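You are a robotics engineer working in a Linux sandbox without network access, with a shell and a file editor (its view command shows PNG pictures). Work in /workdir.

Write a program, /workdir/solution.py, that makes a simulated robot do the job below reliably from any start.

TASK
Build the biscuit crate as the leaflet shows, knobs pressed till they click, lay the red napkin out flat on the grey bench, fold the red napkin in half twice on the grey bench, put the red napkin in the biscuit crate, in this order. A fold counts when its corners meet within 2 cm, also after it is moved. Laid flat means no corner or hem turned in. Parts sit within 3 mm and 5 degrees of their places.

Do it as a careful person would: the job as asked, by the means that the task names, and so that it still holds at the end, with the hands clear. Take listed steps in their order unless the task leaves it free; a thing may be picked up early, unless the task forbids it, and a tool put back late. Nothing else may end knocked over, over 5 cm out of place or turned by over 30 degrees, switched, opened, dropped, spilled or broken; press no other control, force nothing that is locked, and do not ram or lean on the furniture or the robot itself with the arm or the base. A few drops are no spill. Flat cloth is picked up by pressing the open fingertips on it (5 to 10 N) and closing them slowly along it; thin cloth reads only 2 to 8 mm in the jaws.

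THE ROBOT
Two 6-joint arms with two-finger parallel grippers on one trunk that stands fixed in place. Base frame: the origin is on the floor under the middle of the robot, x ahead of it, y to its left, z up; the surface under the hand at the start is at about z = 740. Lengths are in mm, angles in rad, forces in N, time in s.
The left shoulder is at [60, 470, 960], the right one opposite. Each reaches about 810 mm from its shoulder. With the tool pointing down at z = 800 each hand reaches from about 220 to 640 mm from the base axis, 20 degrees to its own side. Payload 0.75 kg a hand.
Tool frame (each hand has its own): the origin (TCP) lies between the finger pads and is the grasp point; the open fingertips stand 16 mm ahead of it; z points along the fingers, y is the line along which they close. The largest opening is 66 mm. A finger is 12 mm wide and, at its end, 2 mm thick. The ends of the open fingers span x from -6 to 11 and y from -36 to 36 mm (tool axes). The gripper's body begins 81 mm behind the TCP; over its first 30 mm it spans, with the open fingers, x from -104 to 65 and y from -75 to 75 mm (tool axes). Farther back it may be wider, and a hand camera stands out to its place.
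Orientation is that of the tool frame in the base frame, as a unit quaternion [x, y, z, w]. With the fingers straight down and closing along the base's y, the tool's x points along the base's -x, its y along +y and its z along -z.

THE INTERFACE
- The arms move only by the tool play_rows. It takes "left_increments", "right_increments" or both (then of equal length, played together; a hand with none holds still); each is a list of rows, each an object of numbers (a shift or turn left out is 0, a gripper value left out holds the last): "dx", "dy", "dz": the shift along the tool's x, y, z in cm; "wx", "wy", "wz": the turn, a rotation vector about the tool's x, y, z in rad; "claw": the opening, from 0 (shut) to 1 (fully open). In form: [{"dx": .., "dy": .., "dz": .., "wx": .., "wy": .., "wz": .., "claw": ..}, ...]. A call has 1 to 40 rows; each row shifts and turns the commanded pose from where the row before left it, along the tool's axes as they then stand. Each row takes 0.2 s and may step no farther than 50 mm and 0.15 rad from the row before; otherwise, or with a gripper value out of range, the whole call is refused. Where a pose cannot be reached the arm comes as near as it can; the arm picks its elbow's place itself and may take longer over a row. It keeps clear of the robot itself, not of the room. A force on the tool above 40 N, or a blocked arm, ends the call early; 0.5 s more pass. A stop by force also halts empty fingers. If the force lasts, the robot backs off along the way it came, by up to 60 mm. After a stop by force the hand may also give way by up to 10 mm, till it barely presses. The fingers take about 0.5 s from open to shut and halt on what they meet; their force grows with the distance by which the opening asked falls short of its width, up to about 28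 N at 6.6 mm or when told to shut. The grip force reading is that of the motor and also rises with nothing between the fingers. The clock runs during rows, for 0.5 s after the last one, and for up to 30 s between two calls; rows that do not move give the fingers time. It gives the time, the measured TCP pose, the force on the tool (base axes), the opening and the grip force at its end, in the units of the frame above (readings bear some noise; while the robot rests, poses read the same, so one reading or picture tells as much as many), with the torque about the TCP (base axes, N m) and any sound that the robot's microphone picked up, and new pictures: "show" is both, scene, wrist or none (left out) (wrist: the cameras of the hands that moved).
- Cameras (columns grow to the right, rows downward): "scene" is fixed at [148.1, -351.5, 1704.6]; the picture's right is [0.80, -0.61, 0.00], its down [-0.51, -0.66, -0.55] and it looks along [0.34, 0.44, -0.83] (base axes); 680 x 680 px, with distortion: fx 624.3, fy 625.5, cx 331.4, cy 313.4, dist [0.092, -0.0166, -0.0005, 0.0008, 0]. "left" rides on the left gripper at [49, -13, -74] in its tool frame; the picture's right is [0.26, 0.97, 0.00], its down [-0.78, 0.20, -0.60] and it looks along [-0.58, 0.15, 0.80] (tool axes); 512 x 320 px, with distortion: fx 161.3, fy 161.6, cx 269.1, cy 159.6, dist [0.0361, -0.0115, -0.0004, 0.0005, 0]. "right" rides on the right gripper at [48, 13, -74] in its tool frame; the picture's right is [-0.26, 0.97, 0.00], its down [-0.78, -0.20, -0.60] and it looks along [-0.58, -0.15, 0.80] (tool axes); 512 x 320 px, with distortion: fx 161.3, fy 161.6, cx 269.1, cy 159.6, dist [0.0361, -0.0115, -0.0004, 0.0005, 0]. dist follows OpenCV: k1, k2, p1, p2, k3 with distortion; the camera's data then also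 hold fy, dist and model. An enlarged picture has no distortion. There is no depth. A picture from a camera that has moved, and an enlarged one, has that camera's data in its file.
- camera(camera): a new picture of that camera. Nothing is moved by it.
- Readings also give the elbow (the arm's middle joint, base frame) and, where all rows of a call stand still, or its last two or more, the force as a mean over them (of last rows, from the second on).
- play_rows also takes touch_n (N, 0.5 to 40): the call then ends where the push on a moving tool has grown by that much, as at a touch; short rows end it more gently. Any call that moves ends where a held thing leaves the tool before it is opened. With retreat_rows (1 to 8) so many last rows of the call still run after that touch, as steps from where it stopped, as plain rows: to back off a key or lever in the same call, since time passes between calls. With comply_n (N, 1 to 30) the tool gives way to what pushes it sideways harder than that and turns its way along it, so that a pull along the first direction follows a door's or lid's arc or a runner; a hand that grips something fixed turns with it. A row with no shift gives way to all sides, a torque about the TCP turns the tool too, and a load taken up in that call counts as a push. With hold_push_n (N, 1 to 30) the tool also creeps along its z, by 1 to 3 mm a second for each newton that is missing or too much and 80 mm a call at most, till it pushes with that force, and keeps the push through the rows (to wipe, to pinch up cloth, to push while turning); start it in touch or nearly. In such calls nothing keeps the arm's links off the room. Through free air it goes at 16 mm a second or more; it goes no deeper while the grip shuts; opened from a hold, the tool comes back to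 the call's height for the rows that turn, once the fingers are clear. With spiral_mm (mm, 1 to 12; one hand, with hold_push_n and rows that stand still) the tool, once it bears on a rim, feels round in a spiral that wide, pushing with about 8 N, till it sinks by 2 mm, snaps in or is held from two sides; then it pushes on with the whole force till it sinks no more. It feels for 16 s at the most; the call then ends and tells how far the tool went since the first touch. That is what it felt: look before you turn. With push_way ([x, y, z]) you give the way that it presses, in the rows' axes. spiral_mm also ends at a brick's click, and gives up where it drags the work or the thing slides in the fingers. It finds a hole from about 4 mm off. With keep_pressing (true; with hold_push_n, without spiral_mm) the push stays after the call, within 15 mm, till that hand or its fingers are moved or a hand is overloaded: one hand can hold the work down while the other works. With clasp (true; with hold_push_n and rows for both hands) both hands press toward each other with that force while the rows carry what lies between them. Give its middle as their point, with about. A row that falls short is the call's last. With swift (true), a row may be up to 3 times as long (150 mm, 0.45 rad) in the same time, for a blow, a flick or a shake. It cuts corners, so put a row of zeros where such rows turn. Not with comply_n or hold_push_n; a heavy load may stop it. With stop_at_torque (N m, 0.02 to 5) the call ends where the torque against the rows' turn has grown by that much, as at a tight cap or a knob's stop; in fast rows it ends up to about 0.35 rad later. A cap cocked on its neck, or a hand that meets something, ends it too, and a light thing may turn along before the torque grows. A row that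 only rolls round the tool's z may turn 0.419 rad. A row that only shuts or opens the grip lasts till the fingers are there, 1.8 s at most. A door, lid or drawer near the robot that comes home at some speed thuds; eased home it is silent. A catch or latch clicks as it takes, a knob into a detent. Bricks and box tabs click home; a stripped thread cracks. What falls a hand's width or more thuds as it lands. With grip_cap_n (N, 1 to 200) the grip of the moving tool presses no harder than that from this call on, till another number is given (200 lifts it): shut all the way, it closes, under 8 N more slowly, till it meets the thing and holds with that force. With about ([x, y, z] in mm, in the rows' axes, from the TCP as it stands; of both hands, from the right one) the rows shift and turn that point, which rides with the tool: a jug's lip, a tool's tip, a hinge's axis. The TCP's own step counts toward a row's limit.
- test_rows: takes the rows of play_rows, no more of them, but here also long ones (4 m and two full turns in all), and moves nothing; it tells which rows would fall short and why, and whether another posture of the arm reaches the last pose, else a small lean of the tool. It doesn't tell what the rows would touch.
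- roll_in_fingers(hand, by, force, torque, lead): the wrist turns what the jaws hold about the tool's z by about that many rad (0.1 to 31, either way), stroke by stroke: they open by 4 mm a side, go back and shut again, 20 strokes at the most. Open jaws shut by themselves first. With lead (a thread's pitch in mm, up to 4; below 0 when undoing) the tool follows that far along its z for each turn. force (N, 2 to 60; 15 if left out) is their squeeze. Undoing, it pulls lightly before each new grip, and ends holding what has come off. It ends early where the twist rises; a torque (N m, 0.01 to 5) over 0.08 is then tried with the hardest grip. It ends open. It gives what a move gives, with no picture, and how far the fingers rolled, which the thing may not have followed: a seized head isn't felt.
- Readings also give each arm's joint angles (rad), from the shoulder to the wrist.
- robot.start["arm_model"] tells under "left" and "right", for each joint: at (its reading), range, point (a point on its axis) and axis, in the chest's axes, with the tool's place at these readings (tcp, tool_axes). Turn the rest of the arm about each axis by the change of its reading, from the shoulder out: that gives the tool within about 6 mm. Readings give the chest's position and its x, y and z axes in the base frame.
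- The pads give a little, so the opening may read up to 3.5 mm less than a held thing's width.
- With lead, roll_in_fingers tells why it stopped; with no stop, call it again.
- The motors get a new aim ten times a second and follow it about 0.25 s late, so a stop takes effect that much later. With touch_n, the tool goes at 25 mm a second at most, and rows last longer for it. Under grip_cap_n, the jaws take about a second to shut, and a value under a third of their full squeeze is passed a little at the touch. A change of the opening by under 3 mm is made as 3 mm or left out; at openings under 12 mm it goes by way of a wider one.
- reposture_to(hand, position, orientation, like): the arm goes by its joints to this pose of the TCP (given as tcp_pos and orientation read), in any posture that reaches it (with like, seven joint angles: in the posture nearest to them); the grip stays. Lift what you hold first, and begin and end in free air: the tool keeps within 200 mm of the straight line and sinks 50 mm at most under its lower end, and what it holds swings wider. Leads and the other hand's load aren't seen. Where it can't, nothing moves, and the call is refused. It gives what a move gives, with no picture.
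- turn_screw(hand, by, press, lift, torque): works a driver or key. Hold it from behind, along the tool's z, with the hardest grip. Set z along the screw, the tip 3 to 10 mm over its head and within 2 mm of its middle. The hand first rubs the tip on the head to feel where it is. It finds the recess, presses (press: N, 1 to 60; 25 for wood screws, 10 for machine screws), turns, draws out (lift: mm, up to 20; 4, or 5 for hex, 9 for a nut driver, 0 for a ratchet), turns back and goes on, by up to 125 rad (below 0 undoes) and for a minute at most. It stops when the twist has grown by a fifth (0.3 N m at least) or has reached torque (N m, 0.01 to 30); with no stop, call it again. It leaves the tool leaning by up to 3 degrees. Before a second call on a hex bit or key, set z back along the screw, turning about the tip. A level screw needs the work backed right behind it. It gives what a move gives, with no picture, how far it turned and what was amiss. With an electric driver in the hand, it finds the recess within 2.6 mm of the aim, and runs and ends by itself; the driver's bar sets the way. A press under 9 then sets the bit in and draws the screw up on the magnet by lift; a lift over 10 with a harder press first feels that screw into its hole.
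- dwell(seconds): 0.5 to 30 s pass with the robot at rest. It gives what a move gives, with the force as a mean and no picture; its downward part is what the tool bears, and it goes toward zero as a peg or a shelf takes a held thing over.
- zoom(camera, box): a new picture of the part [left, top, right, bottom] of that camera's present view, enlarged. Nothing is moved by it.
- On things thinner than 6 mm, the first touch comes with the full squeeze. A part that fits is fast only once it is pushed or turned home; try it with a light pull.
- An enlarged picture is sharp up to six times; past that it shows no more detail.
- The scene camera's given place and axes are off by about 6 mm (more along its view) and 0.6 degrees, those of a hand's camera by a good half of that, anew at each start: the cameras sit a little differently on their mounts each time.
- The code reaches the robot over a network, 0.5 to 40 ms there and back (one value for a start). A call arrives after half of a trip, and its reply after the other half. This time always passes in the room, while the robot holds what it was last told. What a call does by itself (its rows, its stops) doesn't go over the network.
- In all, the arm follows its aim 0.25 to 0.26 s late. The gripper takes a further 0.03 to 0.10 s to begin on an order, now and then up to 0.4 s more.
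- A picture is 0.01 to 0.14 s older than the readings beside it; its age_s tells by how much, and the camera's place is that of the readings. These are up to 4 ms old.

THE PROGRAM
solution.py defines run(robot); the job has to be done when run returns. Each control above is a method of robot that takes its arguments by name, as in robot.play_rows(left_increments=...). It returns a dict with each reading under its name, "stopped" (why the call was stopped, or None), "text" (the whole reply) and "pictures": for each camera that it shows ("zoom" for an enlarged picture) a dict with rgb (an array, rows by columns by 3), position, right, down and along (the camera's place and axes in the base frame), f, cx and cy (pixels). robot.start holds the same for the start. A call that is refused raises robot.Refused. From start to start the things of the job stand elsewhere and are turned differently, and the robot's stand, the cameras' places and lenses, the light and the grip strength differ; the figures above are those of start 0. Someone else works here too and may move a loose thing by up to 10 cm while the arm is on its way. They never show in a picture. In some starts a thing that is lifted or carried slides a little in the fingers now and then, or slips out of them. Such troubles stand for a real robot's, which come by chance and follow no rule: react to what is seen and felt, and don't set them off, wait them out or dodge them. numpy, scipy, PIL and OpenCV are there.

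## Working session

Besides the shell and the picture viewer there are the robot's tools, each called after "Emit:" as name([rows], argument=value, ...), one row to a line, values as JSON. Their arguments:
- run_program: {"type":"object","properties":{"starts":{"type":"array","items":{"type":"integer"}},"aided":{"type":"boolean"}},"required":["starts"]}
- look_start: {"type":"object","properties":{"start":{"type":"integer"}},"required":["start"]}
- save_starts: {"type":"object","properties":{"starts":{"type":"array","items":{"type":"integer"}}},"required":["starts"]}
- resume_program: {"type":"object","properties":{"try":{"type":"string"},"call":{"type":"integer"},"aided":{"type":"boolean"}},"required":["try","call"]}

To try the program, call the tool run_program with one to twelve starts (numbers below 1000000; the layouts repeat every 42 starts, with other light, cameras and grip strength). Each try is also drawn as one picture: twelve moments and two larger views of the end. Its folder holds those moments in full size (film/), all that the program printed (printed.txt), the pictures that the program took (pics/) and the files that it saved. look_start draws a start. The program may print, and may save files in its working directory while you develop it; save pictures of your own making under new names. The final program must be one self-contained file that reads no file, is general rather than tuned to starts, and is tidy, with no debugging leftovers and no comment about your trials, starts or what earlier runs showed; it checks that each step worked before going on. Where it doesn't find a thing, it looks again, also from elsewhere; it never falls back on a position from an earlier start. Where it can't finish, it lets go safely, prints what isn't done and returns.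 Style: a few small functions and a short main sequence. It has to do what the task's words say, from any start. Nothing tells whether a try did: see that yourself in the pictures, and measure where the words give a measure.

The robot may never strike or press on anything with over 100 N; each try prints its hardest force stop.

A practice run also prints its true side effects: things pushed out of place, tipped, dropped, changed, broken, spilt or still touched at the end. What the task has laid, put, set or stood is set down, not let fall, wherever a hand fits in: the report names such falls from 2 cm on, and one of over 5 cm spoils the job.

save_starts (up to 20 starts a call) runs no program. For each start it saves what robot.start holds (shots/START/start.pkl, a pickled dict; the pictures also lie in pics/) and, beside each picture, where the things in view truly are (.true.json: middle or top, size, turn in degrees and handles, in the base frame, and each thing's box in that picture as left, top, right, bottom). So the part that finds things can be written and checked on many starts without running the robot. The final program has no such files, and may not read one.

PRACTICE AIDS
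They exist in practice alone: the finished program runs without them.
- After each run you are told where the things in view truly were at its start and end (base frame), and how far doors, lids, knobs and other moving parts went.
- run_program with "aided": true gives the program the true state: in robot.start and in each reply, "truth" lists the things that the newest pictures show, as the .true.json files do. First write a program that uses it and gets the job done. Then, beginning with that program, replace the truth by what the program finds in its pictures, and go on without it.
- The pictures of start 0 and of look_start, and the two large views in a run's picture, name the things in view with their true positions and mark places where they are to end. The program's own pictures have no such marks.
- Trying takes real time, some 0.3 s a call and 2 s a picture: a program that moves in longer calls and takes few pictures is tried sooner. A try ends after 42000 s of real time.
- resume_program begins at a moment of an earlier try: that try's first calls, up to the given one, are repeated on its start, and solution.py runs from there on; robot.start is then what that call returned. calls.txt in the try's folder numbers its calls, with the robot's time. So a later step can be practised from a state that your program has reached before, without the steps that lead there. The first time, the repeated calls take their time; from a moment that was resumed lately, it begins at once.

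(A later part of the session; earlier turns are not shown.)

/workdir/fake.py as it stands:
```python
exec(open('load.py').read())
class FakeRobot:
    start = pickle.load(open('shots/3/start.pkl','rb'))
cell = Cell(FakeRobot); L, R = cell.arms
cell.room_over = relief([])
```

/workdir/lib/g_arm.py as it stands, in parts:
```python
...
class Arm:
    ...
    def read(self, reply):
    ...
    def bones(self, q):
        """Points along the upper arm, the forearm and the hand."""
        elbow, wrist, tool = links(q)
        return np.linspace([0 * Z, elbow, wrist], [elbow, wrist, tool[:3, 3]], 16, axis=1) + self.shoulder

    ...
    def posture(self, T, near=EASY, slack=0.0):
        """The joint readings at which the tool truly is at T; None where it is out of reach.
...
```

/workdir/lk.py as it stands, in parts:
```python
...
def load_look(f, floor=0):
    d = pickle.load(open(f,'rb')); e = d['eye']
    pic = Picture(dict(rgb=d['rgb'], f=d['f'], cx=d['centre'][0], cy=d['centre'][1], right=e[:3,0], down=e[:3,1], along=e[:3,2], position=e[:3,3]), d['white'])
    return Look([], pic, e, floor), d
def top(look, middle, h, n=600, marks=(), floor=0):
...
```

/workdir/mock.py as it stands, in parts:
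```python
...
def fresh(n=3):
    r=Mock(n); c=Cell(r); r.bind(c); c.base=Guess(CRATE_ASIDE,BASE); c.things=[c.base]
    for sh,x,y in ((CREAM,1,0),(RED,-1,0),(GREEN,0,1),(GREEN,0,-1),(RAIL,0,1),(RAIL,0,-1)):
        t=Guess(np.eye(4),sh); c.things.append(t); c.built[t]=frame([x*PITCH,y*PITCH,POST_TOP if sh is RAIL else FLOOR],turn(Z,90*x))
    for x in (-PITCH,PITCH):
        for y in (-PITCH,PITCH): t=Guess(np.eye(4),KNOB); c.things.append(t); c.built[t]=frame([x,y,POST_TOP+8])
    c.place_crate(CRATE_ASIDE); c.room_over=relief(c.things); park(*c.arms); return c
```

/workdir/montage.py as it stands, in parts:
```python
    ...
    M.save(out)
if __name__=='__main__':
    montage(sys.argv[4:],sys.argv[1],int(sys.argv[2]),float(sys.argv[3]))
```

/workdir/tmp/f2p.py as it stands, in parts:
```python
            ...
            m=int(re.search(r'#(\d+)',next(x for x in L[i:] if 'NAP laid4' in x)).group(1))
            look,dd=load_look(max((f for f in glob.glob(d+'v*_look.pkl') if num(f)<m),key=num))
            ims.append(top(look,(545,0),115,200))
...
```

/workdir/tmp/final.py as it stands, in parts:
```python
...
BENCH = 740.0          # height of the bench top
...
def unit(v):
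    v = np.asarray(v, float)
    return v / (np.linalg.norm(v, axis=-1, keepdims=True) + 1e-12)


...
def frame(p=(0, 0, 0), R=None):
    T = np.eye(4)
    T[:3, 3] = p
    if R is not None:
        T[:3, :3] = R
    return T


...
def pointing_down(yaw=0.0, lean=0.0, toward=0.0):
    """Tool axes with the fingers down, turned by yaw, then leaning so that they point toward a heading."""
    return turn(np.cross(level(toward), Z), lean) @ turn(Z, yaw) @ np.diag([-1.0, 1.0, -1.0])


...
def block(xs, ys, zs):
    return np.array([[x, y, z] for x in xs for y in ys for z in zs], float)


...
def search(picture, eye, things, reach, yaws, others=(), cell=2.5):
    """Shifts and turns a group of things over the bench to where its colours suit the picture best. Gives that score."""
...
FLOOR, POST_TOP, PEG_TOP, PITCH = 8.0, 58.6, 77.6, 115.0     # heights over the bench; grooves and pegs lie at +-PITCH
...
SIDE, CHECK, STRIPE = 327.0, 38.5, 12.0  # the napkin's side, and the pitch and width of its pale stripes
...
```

View /workdir/tmp/m1.jpg

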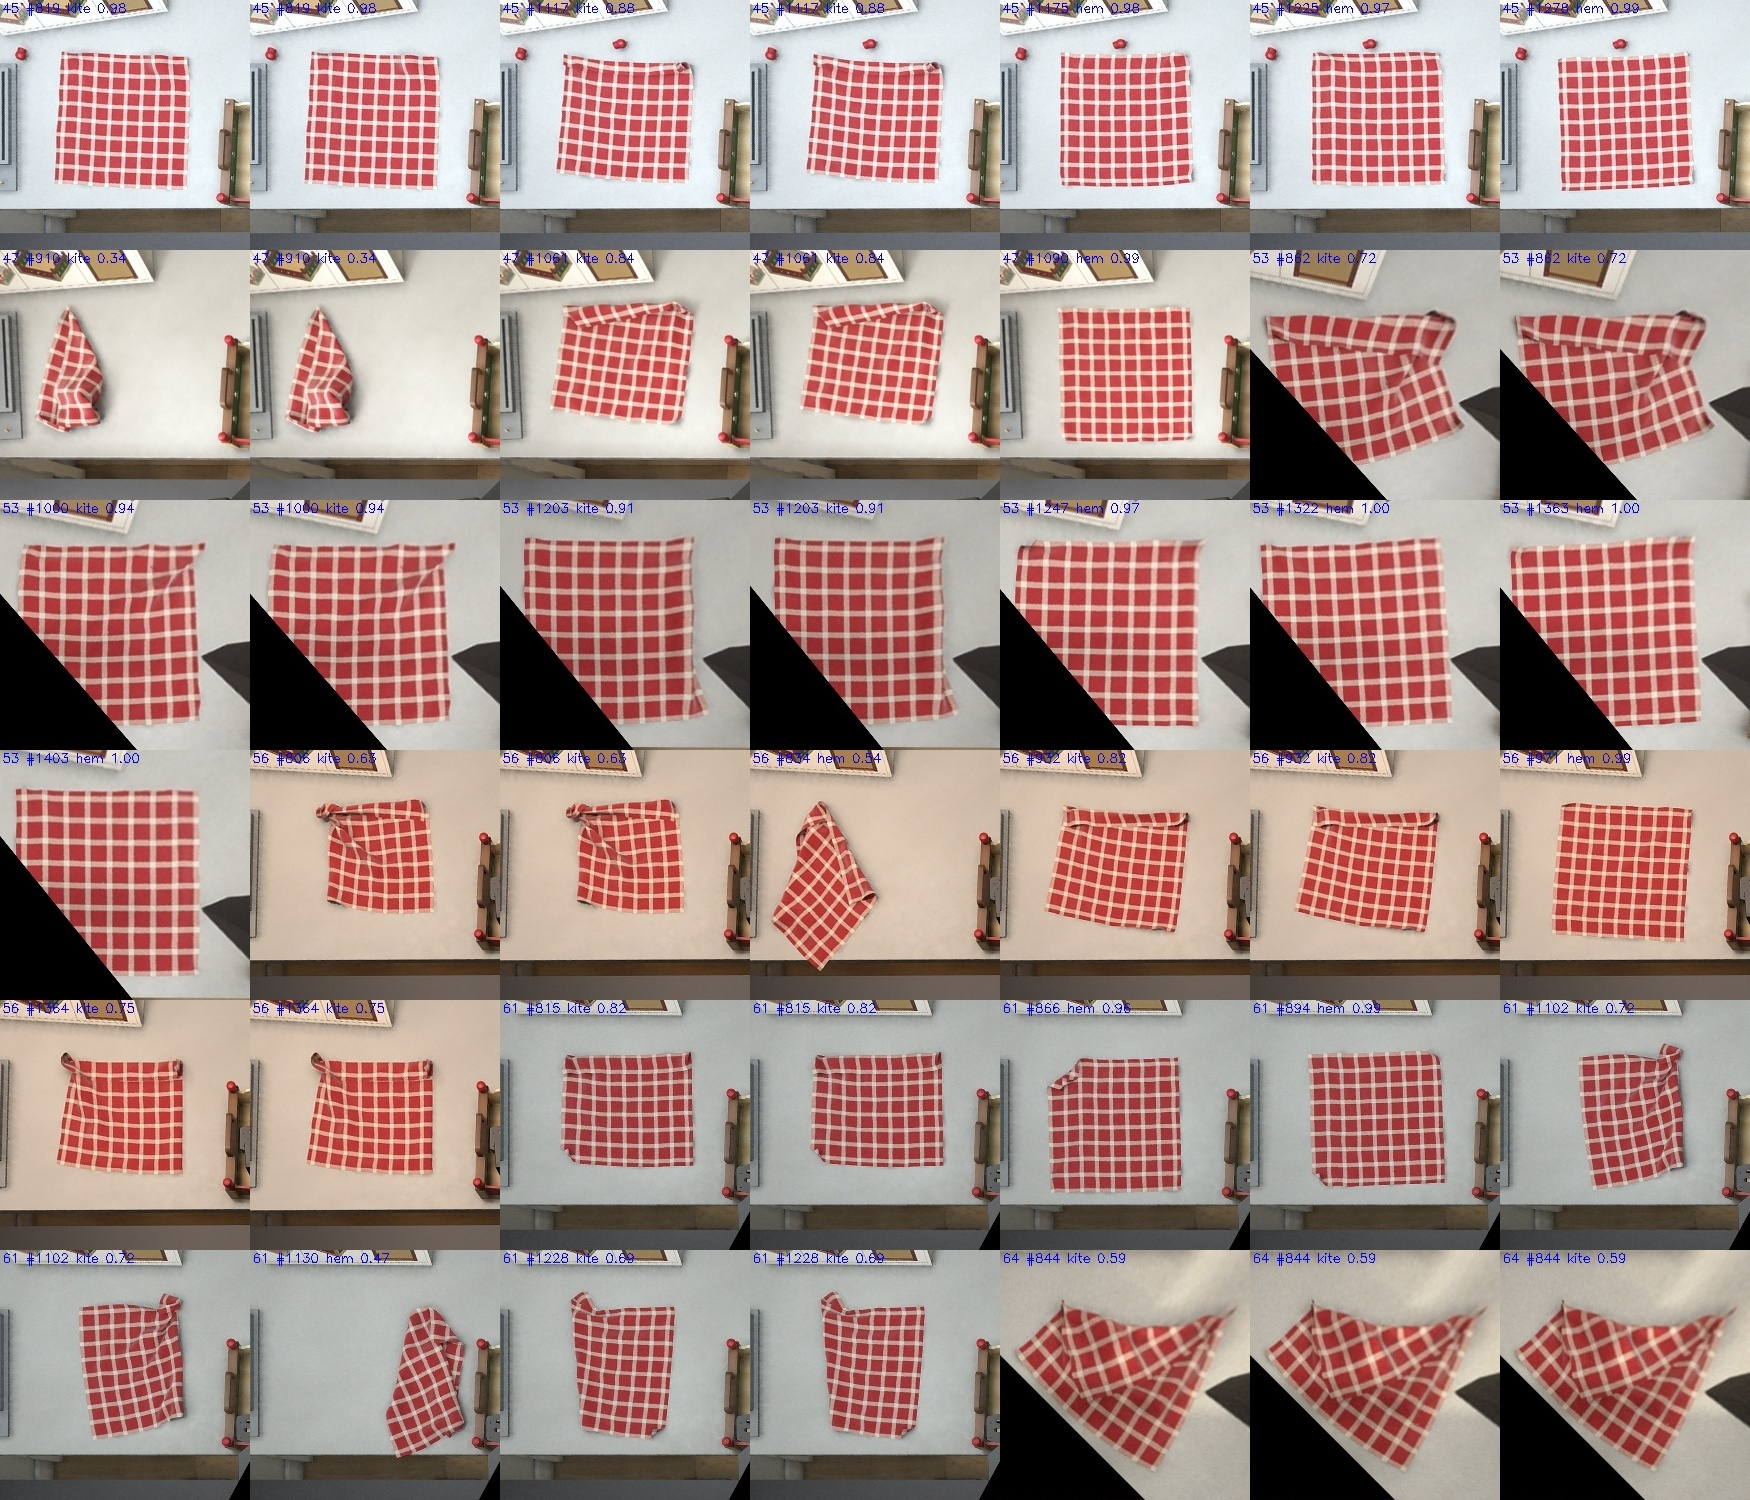

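```bash
cd /workdir && cat lk.py; ls runs/158_start53/v13[89]*look.pkl runs/158_start53/v140*look.pkl runs/158_start64/v08[234]*look.pkl; cat > tmp/l53.py <<'EOF'
exec(open('lk.py').read())
import glob
ims=[]
for f in sorted(glob.glob('runs/158_start53/v13[89]*look.pkl')+glob.glob('runs/158_start53/v140*look.pkl'))[:4]+sorted(glob.glob('runs/158_start64/v08[234]*look.pkl'))[:4]:
    look,d=load_look(f); print(f,d['eye'][:3,3],look.whole,look.area/SIDE**2,d['middle'],d['half'])
    ims.append(cv2.resize(d['rgb'][...,::-1],(420,420)))
cv2.imwrite('tmp/m.jpg',np.vstack([np.hstack(ims[:4]),np.hstack(ims[4:8])]))
EOF
python3 tmp/l53.py
```

```text
exec(open('fake.py').read())
def load_look(f, floor=0):
    d = pickle.load(open(f,'rb')); e = d['eye']
    pic = Picture(dict(rgb=d['rgb'], f=d['f'], cx=d['centre'][0], cy=d['centre'][1], right=e[:3,0], down=e[:3,1], along=e[:3,2], position=e[:3,3]), d['white'])
    return Look([], pic, e, floor), d
def top(look, middle, h, n=600, marks=(), floor=0):
    xs = middle[0] + np.linspace(h, -h, n); ys = middle[1] + np.linspace(h, -h, n)
    Pp = np.stack(np.broadcast_arrays(xs[:, None], ys[None, :], 741.+floor), -1)
    im = cv2.remap(look.picture.rgb, (look.picture.project(Pp, look.eye) - 0.5).astype(np.float32), None, cv2.INTER_LINEAR)
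    px = lambda p: (int((middle[1] + h - p[1]) * (n - 1) / (2 * h)), int((middle[0] + h - p[0]) * (n - 1) / (2 * h)))
    for pts, col in marks:
        for p in pts: cv2.circle(im, px(p), 3, col, -1 if len(pts) < 70 else 1)
    return im[..., ::-1].copy()
runs/158_start53/v1390_look.pkl
runs/158_start53/v1393_look.pkl
runs/158_start53/v1397_look.pkl
runs/158_start53/v1401_look.pkl
runs/158_start53/v1406_look.pkl
runs/158_start64/v0838_look.pkl
runs/158_start64/v0842_look.pkl
runs/158_start64/v0847_look.pkl
runs/158_start53/v1390_look.pkl [-135.42 -327.15 1975.27] True 1.0494907836040737 [450.   0. 741.] 360
runs/158_start53/v1393_look.pkl [ 339.21  121.09 1100.82] False 0.9306455685548355 [444.98  -9.1  740.  ] 260
runs/158_start53/v1397_look.pkl [ 356.24  114.92 1101.3 ] False 0.902238868782089 [465.08 -13.69 740.  ] 260
runs/158_start53/v1401_look.pkl [ 359.69   99.12 1100.39] False 0.8660255870717953 [465.76 -31.83 740.  ] 260
runs/158_start64/v0838_look.pkl [-387.12 -955.99 1909.47] False 0.6282089049743288 [450.   0. 741.] 360
runs/158_start64/v0842_look.pkl [ 383.64  145.54 1102.51] True 0.6198973150408215 [505.7   27.23 740.  ] 260
runs/158_start64/v0847_look.pkl [322.72  -2.39 883.91] False 0.271041999831664 [352.11 -41.61 741.  ] 60Traceback (most recent call last):
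  File "/workdir/tmp/l53.py", line 7, in <module>
    cv2.imwrite('tmp/m.jpg',np.vstack([np.hstack(ims[:4]),np.hstack(ims[4:8])]))
                            ~~~~~~~~~^^^^^^^^^^^^^^^^^^^^^^^^^^^^^^^^^^^^^^^^^^
    return _nx.concatenate(arrs, 0, dtype=dtype, casting=casting)
           ~~~~~~~~~~~~~~~^^^^^^^^^^^^^^^^^^^^^^^^^^^^^^^^^^^^^^^
ValueError: all the input array dimensions except for the concatenation axis must match exactly, but along dimension 1, the array at index 0 has size 1680 and the array at index 1 has size 1260
```

View /workdir/tmp/m.jpg

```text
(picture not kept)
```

```bash
cd /workdir && cat > tmp/cv.py <<'EOF'
exec(open('mock.py').read())
import glob,re
eyes={}
for f in glob.glob('shots/*/pics/000_scene.json')+glob.glob('shots/*/pics/*scene.json')+glob.glob('runs/*/pics/000_scene.json'):
    j=json.load(open(f)); n=int(re.search(r'(?:shots/|start)(\d+)',f).group(1))
    if 'position' in j: eyes[n]=np.array(j['position'])
print(len(eyes))
cell=fresh(); arm=cell.right
def clearance(eye,q,half=185):
    sights=unit(np.r_[455,0,BENCH]+block(*[np.linspace(-half,half,15)]*2,[0])-eye)
    body=arm.bones(q)-eye
    d=np.linalg.norm(np.cross(sights[:,None,None],body),axis=-1).min((0,2))
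    return d-[35,28,70]
rests=[frame([250,-450,1020],pointing_down()),frame([230, -620, 950], pointing_down(-40)), frame([760, -450, 930], pointing_down(0, 50))]
for n in sorted(eyes,key=lambda n:(n%42,n)):
    c=[clearance(eyes[n],arm.posture(T)).min().round() for T in rests]
    if max(c)<25: print(n,eyes[n].round(),c)
pickle.dump(eyes,open('tmp/eyes.pkl','wb'))
import matplotlib
EOF
python3 tmp/cv.py 2>&1 | head -40
```

```text
57
44 [-169. -969. 2096.] [-66.0, 5.0, 10.0]
4 [ 245. -996. 1602.] [-63.0, -25.0, -33.0]
5 [ -121. -1051.  2033.] [-67.0, -8.0, -22.0]
50 [ 100. -709. 1260.] [-70.0, -43.0, -33.0]
19 [-212. -765. 1620.] [-68.0, -32.0, -4.0]
64 [-399. -977. 1910.] [-69.0, -30.0, -17.0]
24 [-477. -997. 1844.] [-69.0, -33.0, -22.0]
28 [-283. -964. 2050.] [-66.0, -22.0, 4.0]
36 [ -366. -1053.  1864.] [-65.0, -32.0, -31.0]
37 [ -520. -1006.  1760.] [-65.0, -34.0, -33.0]
38 [ -39. -746. 1759.] [-69.0, 19.0, 20.0]
83 [  -22. -1095.  1978.] [-68.0, -2.0, -28.0]
Traceback (most recent call last):
  File "/workdir/tmp/cv.py", line 19, in <module>
    import matplotlib
ModuleNotFoundError: No module named 'matplotlib'
```

```bash
cd /workdir && for d in runs/158_start{47,56,68,71,74,78,83}; do echo -n "${d#runs/158_start}: "; grep -E "gaps (laid4|patted|shut|hang|in |stroked)|NEAT 4" $d/log.txt | python3 -c "
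import sys,re
for l in sys.stdin:
    if 'NEAT' in l: print(re.sub(r'\s+',' ',l.split('NEAT 4')[1].split('squares')[0]), l.split('regular')[1].split()[0],end='\n      ')
    else: print(l.split()[3], max(eval(l[l.index('['):])),end=' ')
print()"; done; awk '/CHECKPOINT once/,/RETRY/' runs/158_start45/log.txt | grep -E "strip|gaps" | head -20
```

```text
47: laid4 25  [-3.9 1.1 7.6 7.6]  16
      
56: laid4 22  [ 2.2 6.7 8.2 10.6]  16
      laid4 23  [1.2 8.1 8.2 9.9]  17
      patted 22 laid4 22  [ 1.3 8.6 9.3 11.4]  17
      laid4 21  [ 0.2 8.1 9.8 12.2]  17
      laid4 21  [ 1. 9.1 9.4 10. ]  16
      shut 32 hang 34 in 43  [-17.5 2.3 2.8 23.8]  14
      patted 46 stroked 46  [-14.8 0.1 10.6 21.7]  13
      
68: laid4 19  [ 0. 6.9 8.2 15.1]  16
      laid4 19  [ 2. 7. 8.5 15.4]  17
      patted 17 laid4 17  [ 2.4 7.3 8.6 15.5]  17
      laid4 17  [ 5. 8.2 12. 12.1]  16
      laid4 17  [ 3.3 4.3 9. 11.5]  16
      laid4 17  [ 2.5 3.5 10.2 11.7]  16
      shut 24 hang 25 in 38  [-8.9 1.7 6. 7.2]  16
      patted 37 stroked 37  [-9. 1.5 3.7 5.5]  17
      laid4 32  [ 5.2 7. 9.1 21. ]  16
      
71: laid4 39  [ 3.3 3.4 4.3 10.3]  12
      laid4 14  [ 4.8 7.2 10.3 14.7]  17
      laid4 15  [ 5.7 6.7 10.7 11.8]  18
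      laid4 15  [ 6.3 7.6 9.6 10.3]  18
      patted 15 laid4 15  [ 6.5 8.3 10.4 10.5]  18
      laid4 16  [ 6.6 7.6 11.7 12. ]  18
      laid4 16  [ 7.2 8.6 11.2 17.2]  19
      shut 23 hang 285 in 225  [-15.7 0.5 9.6 25.2]  10
      patted 228 stroked 228  [-14.3 1.3 4.5 26.8]  10
      
74: laid4 26  [ 0.9 4.8 8.5 13.5]  16
      
78: laid4 13  [0.2 5.7 6.2 7.7]  16
      laid4 13  [2.3 4.3 5.8 6.8]  16
      patted 11 laid4 11  [2.2 5.1 5.2 6. ]  16
      laid4 11  [4.6 6.6 7.6 8.6]  18
      laid4 10  [4.1 7. 8.6 9.6]  18
      shut 5 hang 5 in 25  [-4.1 2.9 4.8 5.9]  17
      patted 24 stroked 24  [-3.5 0.5 6.2 7.2]  17
      laid4 27  [3.6 5.6 6.1 9.1]  16
      
83: laid4 17  [4. 6. 7. 8.]  16
      laid4 15  [4.8 7.8 7.8 9.7]  18
      patted 14 laid4 14  [ 5.9 9.9 10.4 11.4]  18
      laid4 14  [ 7.9 9.1 11. 11.6]  19
      laid4 14  [ 8.6 8.7 12.8 15.5]  18
      shut 14 hang 13 in 20  [-17.9 0.8 4. 7. ]  12
      patted 20 stroked 20  [-18.3 1.3 3.6 7.7]  12
      
1093 #875       gaps laid2 [4, 333, 331, 335, 333, 3]
1093 #875 strip [-81.5   7.5   0.    0.    0.  -90. ]
1125 #892       gaps laid2 [4, 332, 330, 334, 332, 3]
1125 #892 strip [22.1 -0.7  0.   0.   0.  -1.3]
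1152 #908       gaps laid2 [4, 331, 329, 333, 331, 3]
1152 #908 strip [-17.6   0.2   0.    0.    0.   -0.9]
1178 #924       gaps laid2 [3, 332, 330, 333, 331, 3]
1178 #924 strip [21.4  1.2  0.   0.   0.   0.4]
1204 #940       gaps laid2 [4, 331, 329, 332, 330, 3]
1204 #940 strip [-18.8  -0.3   0.    0.    0.   -0.1]
1230 #956       gaps laid2 [3, 332, 330, 333, 331, 3]
1230 #956 strip [21.3  1.6  0.   0.   0.  -0.4]
1256 #972       gaps laid2 [4, 330, 328, 331, 329, 3]
1256 #972 strip [-17.3  -0.7   0.    0.    0.   -0.2]
1939 #1334       gaps laid2 [5, 340, 335, 336, 331, 6]
1939 #1334 strip [-82.    9.1   0.   -0.   -0.  -90.7]
1972 #1351       gaps laid2 [5, 340, 335, 336, 331, 6]
1972 #1351 strip [20.4  3.4  0.   0.   0.  -4.2]
1998 #1367       gaps laid2 [6, 341, 336, 336, 331, 6]
1998 #1367 strip [-17.7   0.5   0.    0.    0.   -1.2]
```

```bash
cd /workdir && grep -h " strip " runs/158_start{47,56,68,71,74,78,83}/log.txt | cut -c1-70; awk '/CHECKPOINT once/,/RETRY/' runs/158_start45/log.txt | sed -n 1,22p | cut -c1-200; sed -n 893,908p runs/158_start45/calls.txt | cut -c1-260
```

```text
1619 #1146 strip [-82.2   6.8   0.    0.    0.  -89.8]
1651 #1163 strip [-2.  -0.3  0.   0.   0.  -1.5]
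1413 #1023 strip [-84.    9.5   0.   -0.   -0.  -90.2]
1442 #1038 strip [ -8.9 -13.5   0.    0.    0.   -9.5]
1464 #1052 strip [ 1.9 -0.3  0.   0.   0.  -2.2]
1261 #921 strip [-85.5   8.2   0.    0.    0.  -89.9]
1295 #938 strip [-0.2  2.3  0.   0.   0.  -0.3]
1976 #1327 strip [-85.1   8.9   0.   -0.   -0.  -90.6]
2010 #1344 strip [ 1.1  3.   0.   0.   0.  -1.2]
 904 #720 strip [-84.    9.8   0.   -0.   -0.  -90.3]
 933 #735 strip [-12.5 -12.3   0.    0.    0.   -9. ]
 956 #749 strip [-2.7 -3.1  0.   0.   0.  -3.6]
1483 #1034 strip [-81.8   6.7   0.   -0.   -0.  -90.3]
1512 #1049 strip [-12.3 -10.9   0.    0.    0.  -10.9]
1535 #1063 strip [-1.9 -5.5  0.   0.   0.  -1.8]
1173 #864 strip [-82.5   8.2   0.    0.    0.  -90. ]
1202 #879 strip [ 3.3 10.   0.   0.   0.  -4.9]
1057 #826 strip [-82.6   9.3   0.   -0.   -0.  -90.3]
1086 #841 strip [ 2.1  6.5  0.   0.   0.  -3. ]
1934 #1321 strip [-82.5   9.7   0.    0.    0.  -89.8]
1964 #1336 strip [ 0.9  6.4  0.   0.   0.  -2.6]
1284 #1015 strip [-83.    9.9   0.   -0.   -0.  -90.9]
1317 #1032 strip [-3.1 -1.   0.   0.   0.  -2.7]
1085 #869 CHECKPOINT once
1093 #875    NAP laid2 [[300, 171, 741], [297, 173, 742], [294, -162, 743], [295, -160, 741]] 0.50 745.00
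1093 #875       gaps laid2 [4, 333, 331, 335, 333, 3]
1093 #875 NEAT 2 [ 3.  6.  8. 10.] squares 32 regular 32 [3.5 3.5 4.  4.2 4.7 4.9]
1093 #875 strip [-81.5   7.5   0.    0.    0.  -90. ]
1114 #883    TRUTH red corner knob [656.  14. 750.]
1125 #892    NAP laid2 [[297, -76, 741], [295, -80, 741], [629, -88, 743], [627, -88, 741]] 0.50 748.00
1125 #892       gaps laid2 [4, 332, 330, 334, 332, 3]
1125 #892 NEAT 2 [ 0.3  4.3 51.4 52.4] squares 34 regular 33 [ 4.5  4.7  5.   5.5  6.9 17.5]
1125 #892 strip [22.1 -0.7  0.   0.   0.  -1.3]
1152 #908    NAP laid2 [[280, -79, 741], [278, -82, 741], [611, -85, 743], [609, -85, 741]] 0.50 747.00
1152 #908       gaps laid2 [4, 331, 329, 333, 331, 3]
1152 #908 NEAT 2 [ 2.   3.9  9.5 11.5] squares 34 regular 34 [4.6 5.  5.5 6.2 6.7 7.9]
1152 #908 strip [-17.6   0.2   0.    0.    0.   -0.9]
1178 #924    NAP laid2 [[298, -81, 741], [297, -84, 741], [630, -81, 743], [628, -81, 741]] 0.51 747.00
1178 #924       gaps laid2 [3, 332, 330, 333, 331, 3]
1178 #924 NEAT 2 [ 0.4  4.3 53.1 56.1] squares 35 regular 34 [ 5.   5.1  6.6  6.8  7.5 19.2]
1178 #924 strip [21.4  1.2  0.   0.   0.   0.4]
1204 #940    NAP laid2 [[280, -81, 741], [279, -85, 741], [611, -84, 743], [609, -84, 741]] 0.50 747.00
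1204 #940       gaps laid2 [4, 331, 329, 332, 330, 3]
1204 #940 NEAT 2 [ 1.4  4.3  9.8 10.8] squares 33 regular 33 [4.5 5.  5.3 5.6 6.9 8.3]
1204 #940 strip [-18.8  -0.3   0.    0.    0.   -0.1]
893 1129.9 s reposture_to
894 1132.0 s play_rows
895 1133.0 s dwell
896 1134.1 s dwell
897 1136.6 s play_rows
898 1138.2 s play_rows
899 1140.9 s play_rows
900 1142.6 s play_rows
901 1144.0 s play_rows
902 1145.9 s reposture_to
903 1148.2 s reposture_to
904 1149.9 s reposture_to
905 1149.9 s zoom
906 1151.7 s reposture_to
907 1151.7 s camera
908 1153.7 s reposture_to
```

```bash
cd /workdir && cat > tmp/ic.py <<'EOF'
exec(open('lk.py').read())
import re,sys,glob
def cases(pats,tags):
    num=lambda f:int(re.search(r'[pvh](\d{4})_',f).group(1))
    for d in sorted(sum((glob.glob('runs/%s/'%p) for p in pats),[])):
        for l in open(d+'log.txt'):
            m=re.search(r'#(\d+)\s+NAP (\S+) (\[\[.*\]\])',l)
            if m and m.group(2) in tags:
                f=max((f for f in glob.glob(d+'v*_look.pkl') if num(f)<int(m.group(1))),key=num)
                C=np.array(eval(m.group(3)),float); yield d[5:-1],m.group(2),f,C,np.linalg.norm(C[:,None]-C,axis=-1).max()
if __name__=='__main__' and len(sys.argv)>2:
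    ims=[]
    for d,tag,f,C,g in cases(sys.argv[1].split(','),sys.argv[2].split(',')):
        floor=FLOOR+3 if tag in('in','stroked') else 0
        look,dd=load_look(f,floor)
        im=top(look,look.points.mean(0),118,330,[(C[[i]],c) for i,c in zip(np.argsort(C[:,2]),[(0,0,0),(0,0,255),(0,200,0),(255,255,0)])],floor)
        cv2.putText(im,'%s %s %d'%(d,f[-13:-9],g),(3,14),0,0.5,(255,0,0),1); ims.append(im)
    while len(ims)%5: ims.append(ims[0]*0)
    cv2.imwrite('tmp/m.jpg',np.vstack([np.hstack(ims[i:i+5]) for i in range(0,len(ims),5)]))
EOF
python3 tmp/ic.py "158_*,159_*,16?_*" stroked
```

```text
(no output)
```

View /workdir/tmp/m.jpg

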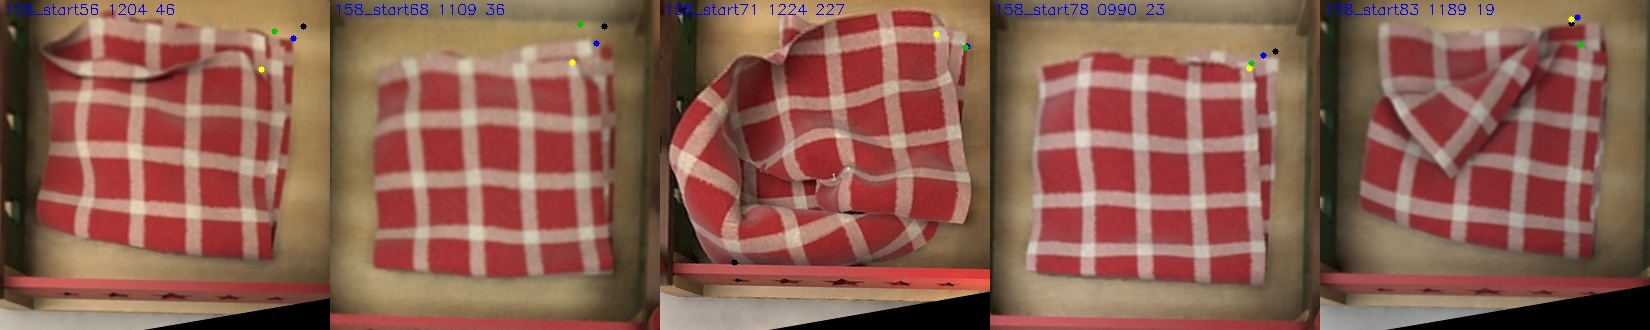

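```bash
cd /workdir && wc -l lib/*.py && cat lib/l_napkin.py
```

```text
    81 lib/a_geom.py
    38 lib/base0.py
    84 lib/c_eye.py
    65 lib/d_shape.py
   122 lib/dev.py
   178 lib/e_fit.py
    35 lib/f_parts.py
   301 lib/g_arm.py
   122 lib/h_cell.py
    30 lib/i_find.py
   278 lib/j_crate.py
   341 lib/k_knobs.py
   195 lib/l_napkin.py
   304 lib/m_hold.py
   224 lib/n_flat.py
   276 lib/o_fold.py
    87 lib/p_main.py
  2761 total


# ---------------------------------------------------------------- seeing the napkin

SIDE, CHECK, STRIPE = 327.0, 38.5, 12.0  # the napkin's side, and the pitch and width of its pale stripes
DOT = 1.5                                # mm to a pixel of the map
MAP = np.stack(np.meshgrid(np.arange(190, 730, DOT), np.arange(-700, 380, DOT), [BENCH + 1]), -1)[:, :, 0]


def weave(u, v):
    """The dye at a point, measured from the napkin's white corner: 0 is white or off the napkin, 1 is red."""
    inside = (np.minimum(u, v) > 0) & (np.maximum(u, v) < SIDE)
    return np.float32(inside * (0.5 * (u % CHECK > STRIPE) + 0.5 * (v % CHECK > STRIPE)))


def disc(radius):
    return cv2.getStructuringElement(cv2.MORPH_ELLIPSE, (2 * int(radius / DOT) + 1,) * 2)


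def sample(chart, points):
    """The values of a map at a sheet of points."""
    return cv2.remap(np.float32(chart), np.float32((points[..., :2] - MAP[0, 0, :2]) / DOT), None, cv2.INTER_LINEAR)


def patch(T, half):
    """A square sheet of points round the origin of T, one for each pixel."""
    span = np.arange(-int(half / DOT), int(half / DOT) + 1) * DOT
    return apply(T, np.stack(np.meshgrid(span, span, [0]), -1)[:, :, 0])


def unlike(dye, free, pattern, weights):
    """For each place of a pattern on a map, how much they differ where the view is free, and how much of the view is free."""
    over = lambda chart, kernel: cv2.filter2D(np.float32(chart), -1, np.float32(kernel), borderType=cv2.BORDER_CONSTANT)
    seen = np.maximum(over(free, weights), 1e-3)
    squares = over(free * dye ** 2, weights) - 2 * over(free * dye, weights * pattern) + over(free, weights * pattern ** 2)
    return np.sqrt(np.maximum(squares, 0) / seen), seen / weights.sum()


class Look:
    """The bench as it would look from straight above: its dye, where the view is free, and where the napkin is."""

    def __init__(self, things, picture, eye, floor=0.0, forearm=(), region=True):
        at = np.float32(picture.project(MAP + floor * Z, eye) - 0.5)
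        flat = lambda image: cv2.remap(np.float32(image), at, None, cv2.INTER_LINEAR)
        hidden = (paint(things, lambda p: picture.project(p, eye), eye, tuple(picture.size)) >= 0) | (picture.likeness("robot") > 0.5)
        for point in forearm:
            radius = 26 * picture.f / max(apply(inv(eye), point)[2], 50)
            hidden |= cv2.circle(np.zeros(hidden.shape, np.uint8), picture.project(point, eye).astype(int).tolist(), int(radius), 1, -1) > 0
        self.free = region & (flat(~ndimage.binary_dilation(ndimage.binary_opening(hidden, iterations=2), iterations=3)) > 0.99)
        self.warmth = flat(picture.warmth)
        wooden = ramp(picture.warmth - picture.redness, 0.11, 0.18) if floor else 0
        self.dye = flat((picture.likeness("pink") + picture.likeness("red")) * (1 - wooden)) * self.free / 2
        cloth = (self.dye > 0.25) & (cv2.dilate(np.uint8(self.dye > 0.75), disc(14)) > 0)
        labels = ndimage.label(cv2.morphologyEx(np.uint8(cloth), cv2.MORPH_CLOSE, disc(9)))[0]
        self.mask = ndimage.binary_fill_holes(labels == 1 + np.argmax(np.bincount(labels.ravel(), minlength=2)[1:]))
        self.points = MAP[self.mask]
        self.area = len(self.points) * DOT ** 2
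        self.whole = self.area > 0.1 * SIDE ** 2 and np.sum(cv2.dilate(np.uint8(self.mask), disc(6)) & ~self.free) < 0.004 * len(self.points)
        self.picture, self.eye = picture, eye #D

    def outline(self):
        pixels = max(cv2.findContours(np.uint8(self.mask), cv2.RETR_EXTERNAL, cv2.CHAIN_APPROX_NONE)[0], key=len)[:, 0]
        return ndimage.gaussian_filter1d(MAP[pixels[:, 1], pixels[:, 0]], 2, axis=0, mode="wrap")

    def rim(self):
        """Places all round the outline, each with the heading into the cloth and how well the stripes run with the outline there."""
        outline, places = self.outline(), []
        for point, way in list(zip(outline, np.roll(outline, -14, axis=0) - np.roll(outline, 14, axis=0)))[::8]:
            inward = max(heading(way) + 90, heading(way) - 90, key=lambda h: sample(self.mask, patch(frame(point + 9 * level(h)), 6)).sum())
            dye = sample(self.dye, patch(frame(point + 27 * level(inward), turn(Z, inward)), 26))
            places.append((point, inward, (dye.mean(0).var() + dye.mean(1).var()) / (dye.var() + 1e-3)))
        return places

    def corners(self):
        """The napkin's own corners that lie open on the bench, the clearest first: how unlike the pattern each is,
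        and its pose (x and y along its hems)."""
        window = tuple(slice(s.start, s.stop, 2) for s in ndimage.find_objects(cv2.dilate(np.uint8(self.mask), disc(45)))[0])
        trials = []
        for number, angle in itertools.product(range(4), range(0, 360, 4)):
            local = patch(frame(R=turn(Z, -angle)), 58)
            depth = local[..., :2].min(-1)
            weights = (depth > -13) * ramp(np.linalg.norm(local, axis=-1), 58, 30)
            uv = (local - [SIDE / 2, SIDE / 2, 0]) @ turn(Z, 90 * number).T + SIDE / 2
            pattern = cv2.GaussianBlur(weave(uv[..., 0], uv[..., 1]), (0, 0), 1.2)
            differs, seen = unlike(self.dye[window], self.free[window], pattern[::2, ::2], weights[::2, ::2])
            trials.append(np.where(seen > 0.85, differs, 1))
        least, which = np.min(trials, axis=0), np.argmin(trials, axis=0)
        best = (least < 0.2) & (least == ndimage.minimum_filter(least, int(30 / DOT)))
        found = [(float(d), frame(p, turn(Z, 4 * (k % 90)))) for d, p, k in zip(least[best], MAP[window][best], which[best])]
        return sorted(found, key=lambda corner: corner[0])

    def squares(self, least=0.55):
        """The middles of the red squares, of which at least so much is to be seen."""
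        _, _, stats, middles = cv2.connectedComponentsWithStats(np.uint8(self.mask & (self.dye > 0.75)), connectivity=4)
        share = stats[:, 4] * (DOT / (CHECK - STRIPE)) ** 2
        return MAP[0, 0, :2] + DOT * middles[(share > least) & (share < 1.45)]

    def edge(self, point, inward):
        """Where the napkin begins along a line through a point; None if it does not begin near there."""
        steps = np.arange(-36, 37.0)
        line_up = apply(frame(point, turn(Z, inward)), np.stack(np.meshgrid(steps, np.arange(-13, 14), [0]), -1)[:, :, 0])
        cloth = (2 * (sample(self.dye, line_up).mean(0) > 0.2) - 1) * (sample(self.free, line_up).mean(0) > 0.5)
        at = np.argmin(np.cumsum(cloth))
        if 8 <= at < len(steps) - 9 and cloth[at - 8:at].mean() < -0.5 < 0.5 < cloth[at + 1:at + 9].mean():
            return point + (steps[at] + 0.5) * level(inward)

    def box(self):
        """The four corners of the napkin as it lies: near right, far right, far left, near left."""
        points = np.c_[cv2.boxPoints(cv2.minAreaRect(np.float32(self.points[:, :2]))), [BENCH + 1] * 4]
        return self.trued(points[[np.argmax(points @ level(wrap(heading(points[1] - points[0]), 90) + a)) for a in (-135, -45, 45, 135)]])

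    def trued(self, points):
        """Four rough corners, each moved on to the edges next to it where these are to be seen."""
        corners = points.copy()
        for i, side in itertools.product(range(4), (-1, 1)):
            along, across = (unit(points[(i + k) % 4] - points[i]) for k in (side, -side))
            found = self.edge(points[i] + 30 * along + 8 * across, heading(across))
            corners[i] += 0 if found is None else (found - points[i]) @ across * across
        return corners


def grid_of(places):
    """Numbers the middles of red squares by row and column, from 0. Also gives the grid's two steps."""
    steps = (places[:, None] - places).reshape(-1, 2) @ [1, 1j]
    axes = turn(Z, np.degrees(np.angle((steps[np.abs(np.abs(steps) - CHECK) < 5] ** 4).sum())) / 4)[:2, :2]
    checks = places @ axes / CHECK
    numbers = np.round(checks - np.angle(np.exp(2j * np.pi * checks).sum(0)) / (2 * np.pi))
    return numbers - numbers.min(0), CHECK * axes.T


def lies_flat(look):
    """Whether all the napkin's squares are to be seen, in rows of their full length, with no corner or hem missing round them."""
    places = look.squares()
    log('   squares', len(places), 'area', look.area / SIDE ** 2)
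    if len(places) != 64:
        return False
    numbers, steps = grid_of(places)
    if np.any(numbers.max(0) != 7) or len(np.unique(numbers, axis=0)) < 64:
        return False
    rows, bends = places[np.lexsort(numbers.T)].reshape(8, 8, 2), places - numbers @ steps
    shortest = np.linalg.norm([rows[0] - rows[-1], rows[:, 0] - rows[:, -1]], axis=-1).min()

    def spread(checks):
        weights = np.exp(-2.5 * np.linalg.norm(checks[..., None, :] - numbers, axis=-1))
        return checks @ steps + weights @ bends / weights.sum(-1, keepdims=True)

    uv = np.stack(np.meshgrid(*[np.arange(-9, SIDE + 9, DOT)] * 2, indexing="ij"), -1)
    pattern, checks = weave(uv[..., 0], uv[..., 1]), (uv - (CHECK + STRIPE) / 2) / CHECK
    sheets = [sample(look.dye, spread(np.where(flips, 7 - checks, checks))) for flips in itertools.product((0, 1), repeat=2)]
    dye = min(sheets, key=lambda sheet: np.abs(sheet - pattern).mean())
    missing = cv2.distanceTransform(np.uint8((dye < 0.15) & (cv2.blur(pattern, (3, 3)) > 0.2)), cv2.DIST_L2, 5).max() * DOT
    log('   flat: ripple', float(np.ptp(bends, axis=0).max()), 'missing', float(missing), 'short', float(7 * CHECK - shortest))
    return missing < 4.4 and shortest > 7 * CHECK - 7


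def look_with(cell, arm, middle, half, floor=0.0):
    """A look at a square of the bench with a hand's camera, or with the scene camera."""
    picture, eye = cell.views([np.r_[middle[:2], BENCH] + block([-half, half], [-half, half], [0])], [arm] if arm else [], not arm)[0]
    if floor:
        cell.fit([(picture, eye)], [cell.base.expect(cell.base.T, (8, 8, 0), (0, 0, 3))], (12,) + NEAR)
        cell.place_crate(cell.base.T if cell.base.share > 0.3 else cell.base.prior)
        log('   crate in look', cell.base.share)
    things = [thing for thing in cell.things if thing is not cell.base or not floor]
    region = np.abs(apply(inv(cell.base.T), MAP)[..., :2]).max(2) < 108 if floor else MAP[..., 1] > cell.bench_end
    look = Look(things, picture, eye.T, floor, () if arm else cell.right.bones(cell.right.joints)[1], region)
    draw_look(look, middle, half)
    return look


def look_over(cell, arm, spot, half=190, floor=0.0):
    """A look from above with a free hand."""
    target = np.r_[spot[:2], BENCH]
    distance, steepest = (400, 88) if floor else (140 + half, 75)
    poses = [aimed(arm, target, distance, heading(arm.shoulder - target), elevation) for elevation in (steepest, 65, 55, 45)]
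    arm.swing(next((T for T in poses if arm.posture(T) is not None), poses[-1]))
    arm.grip(OPENING, 1)
    return look_with(cell, arm, target, half, floor)


def find_napkin(cell, near=(455, 0), half=360):
    """Looks for the napkin with the scene camera, and with the hands' cameras where that does not show all of it."""
    cell.room_over = relief(cell.things)
    clear_view(cell, near)
    looks = [look_with(cell, None, near, half)]
    for spot in ((480, -250), (620, -400), (470, 80)):
        park(*cell.arms)
        if looks[-1].whole:
            return looks[-1]
        spot = looks[-1].points.mean(0) if looks[-1].area > 0.04 * SIDE ** 2 else spot
        looks.append(look_over(cell, cell.left if spot[1] > -120 else cell.right, spot, 260))
    park(*cell.arms)
    look = max(looks, key=lambda look: look.area)
    if look.area < 0.1 * SIDE ** 2:
        raise Failed("the napkin is not to be seen")
    return look
```

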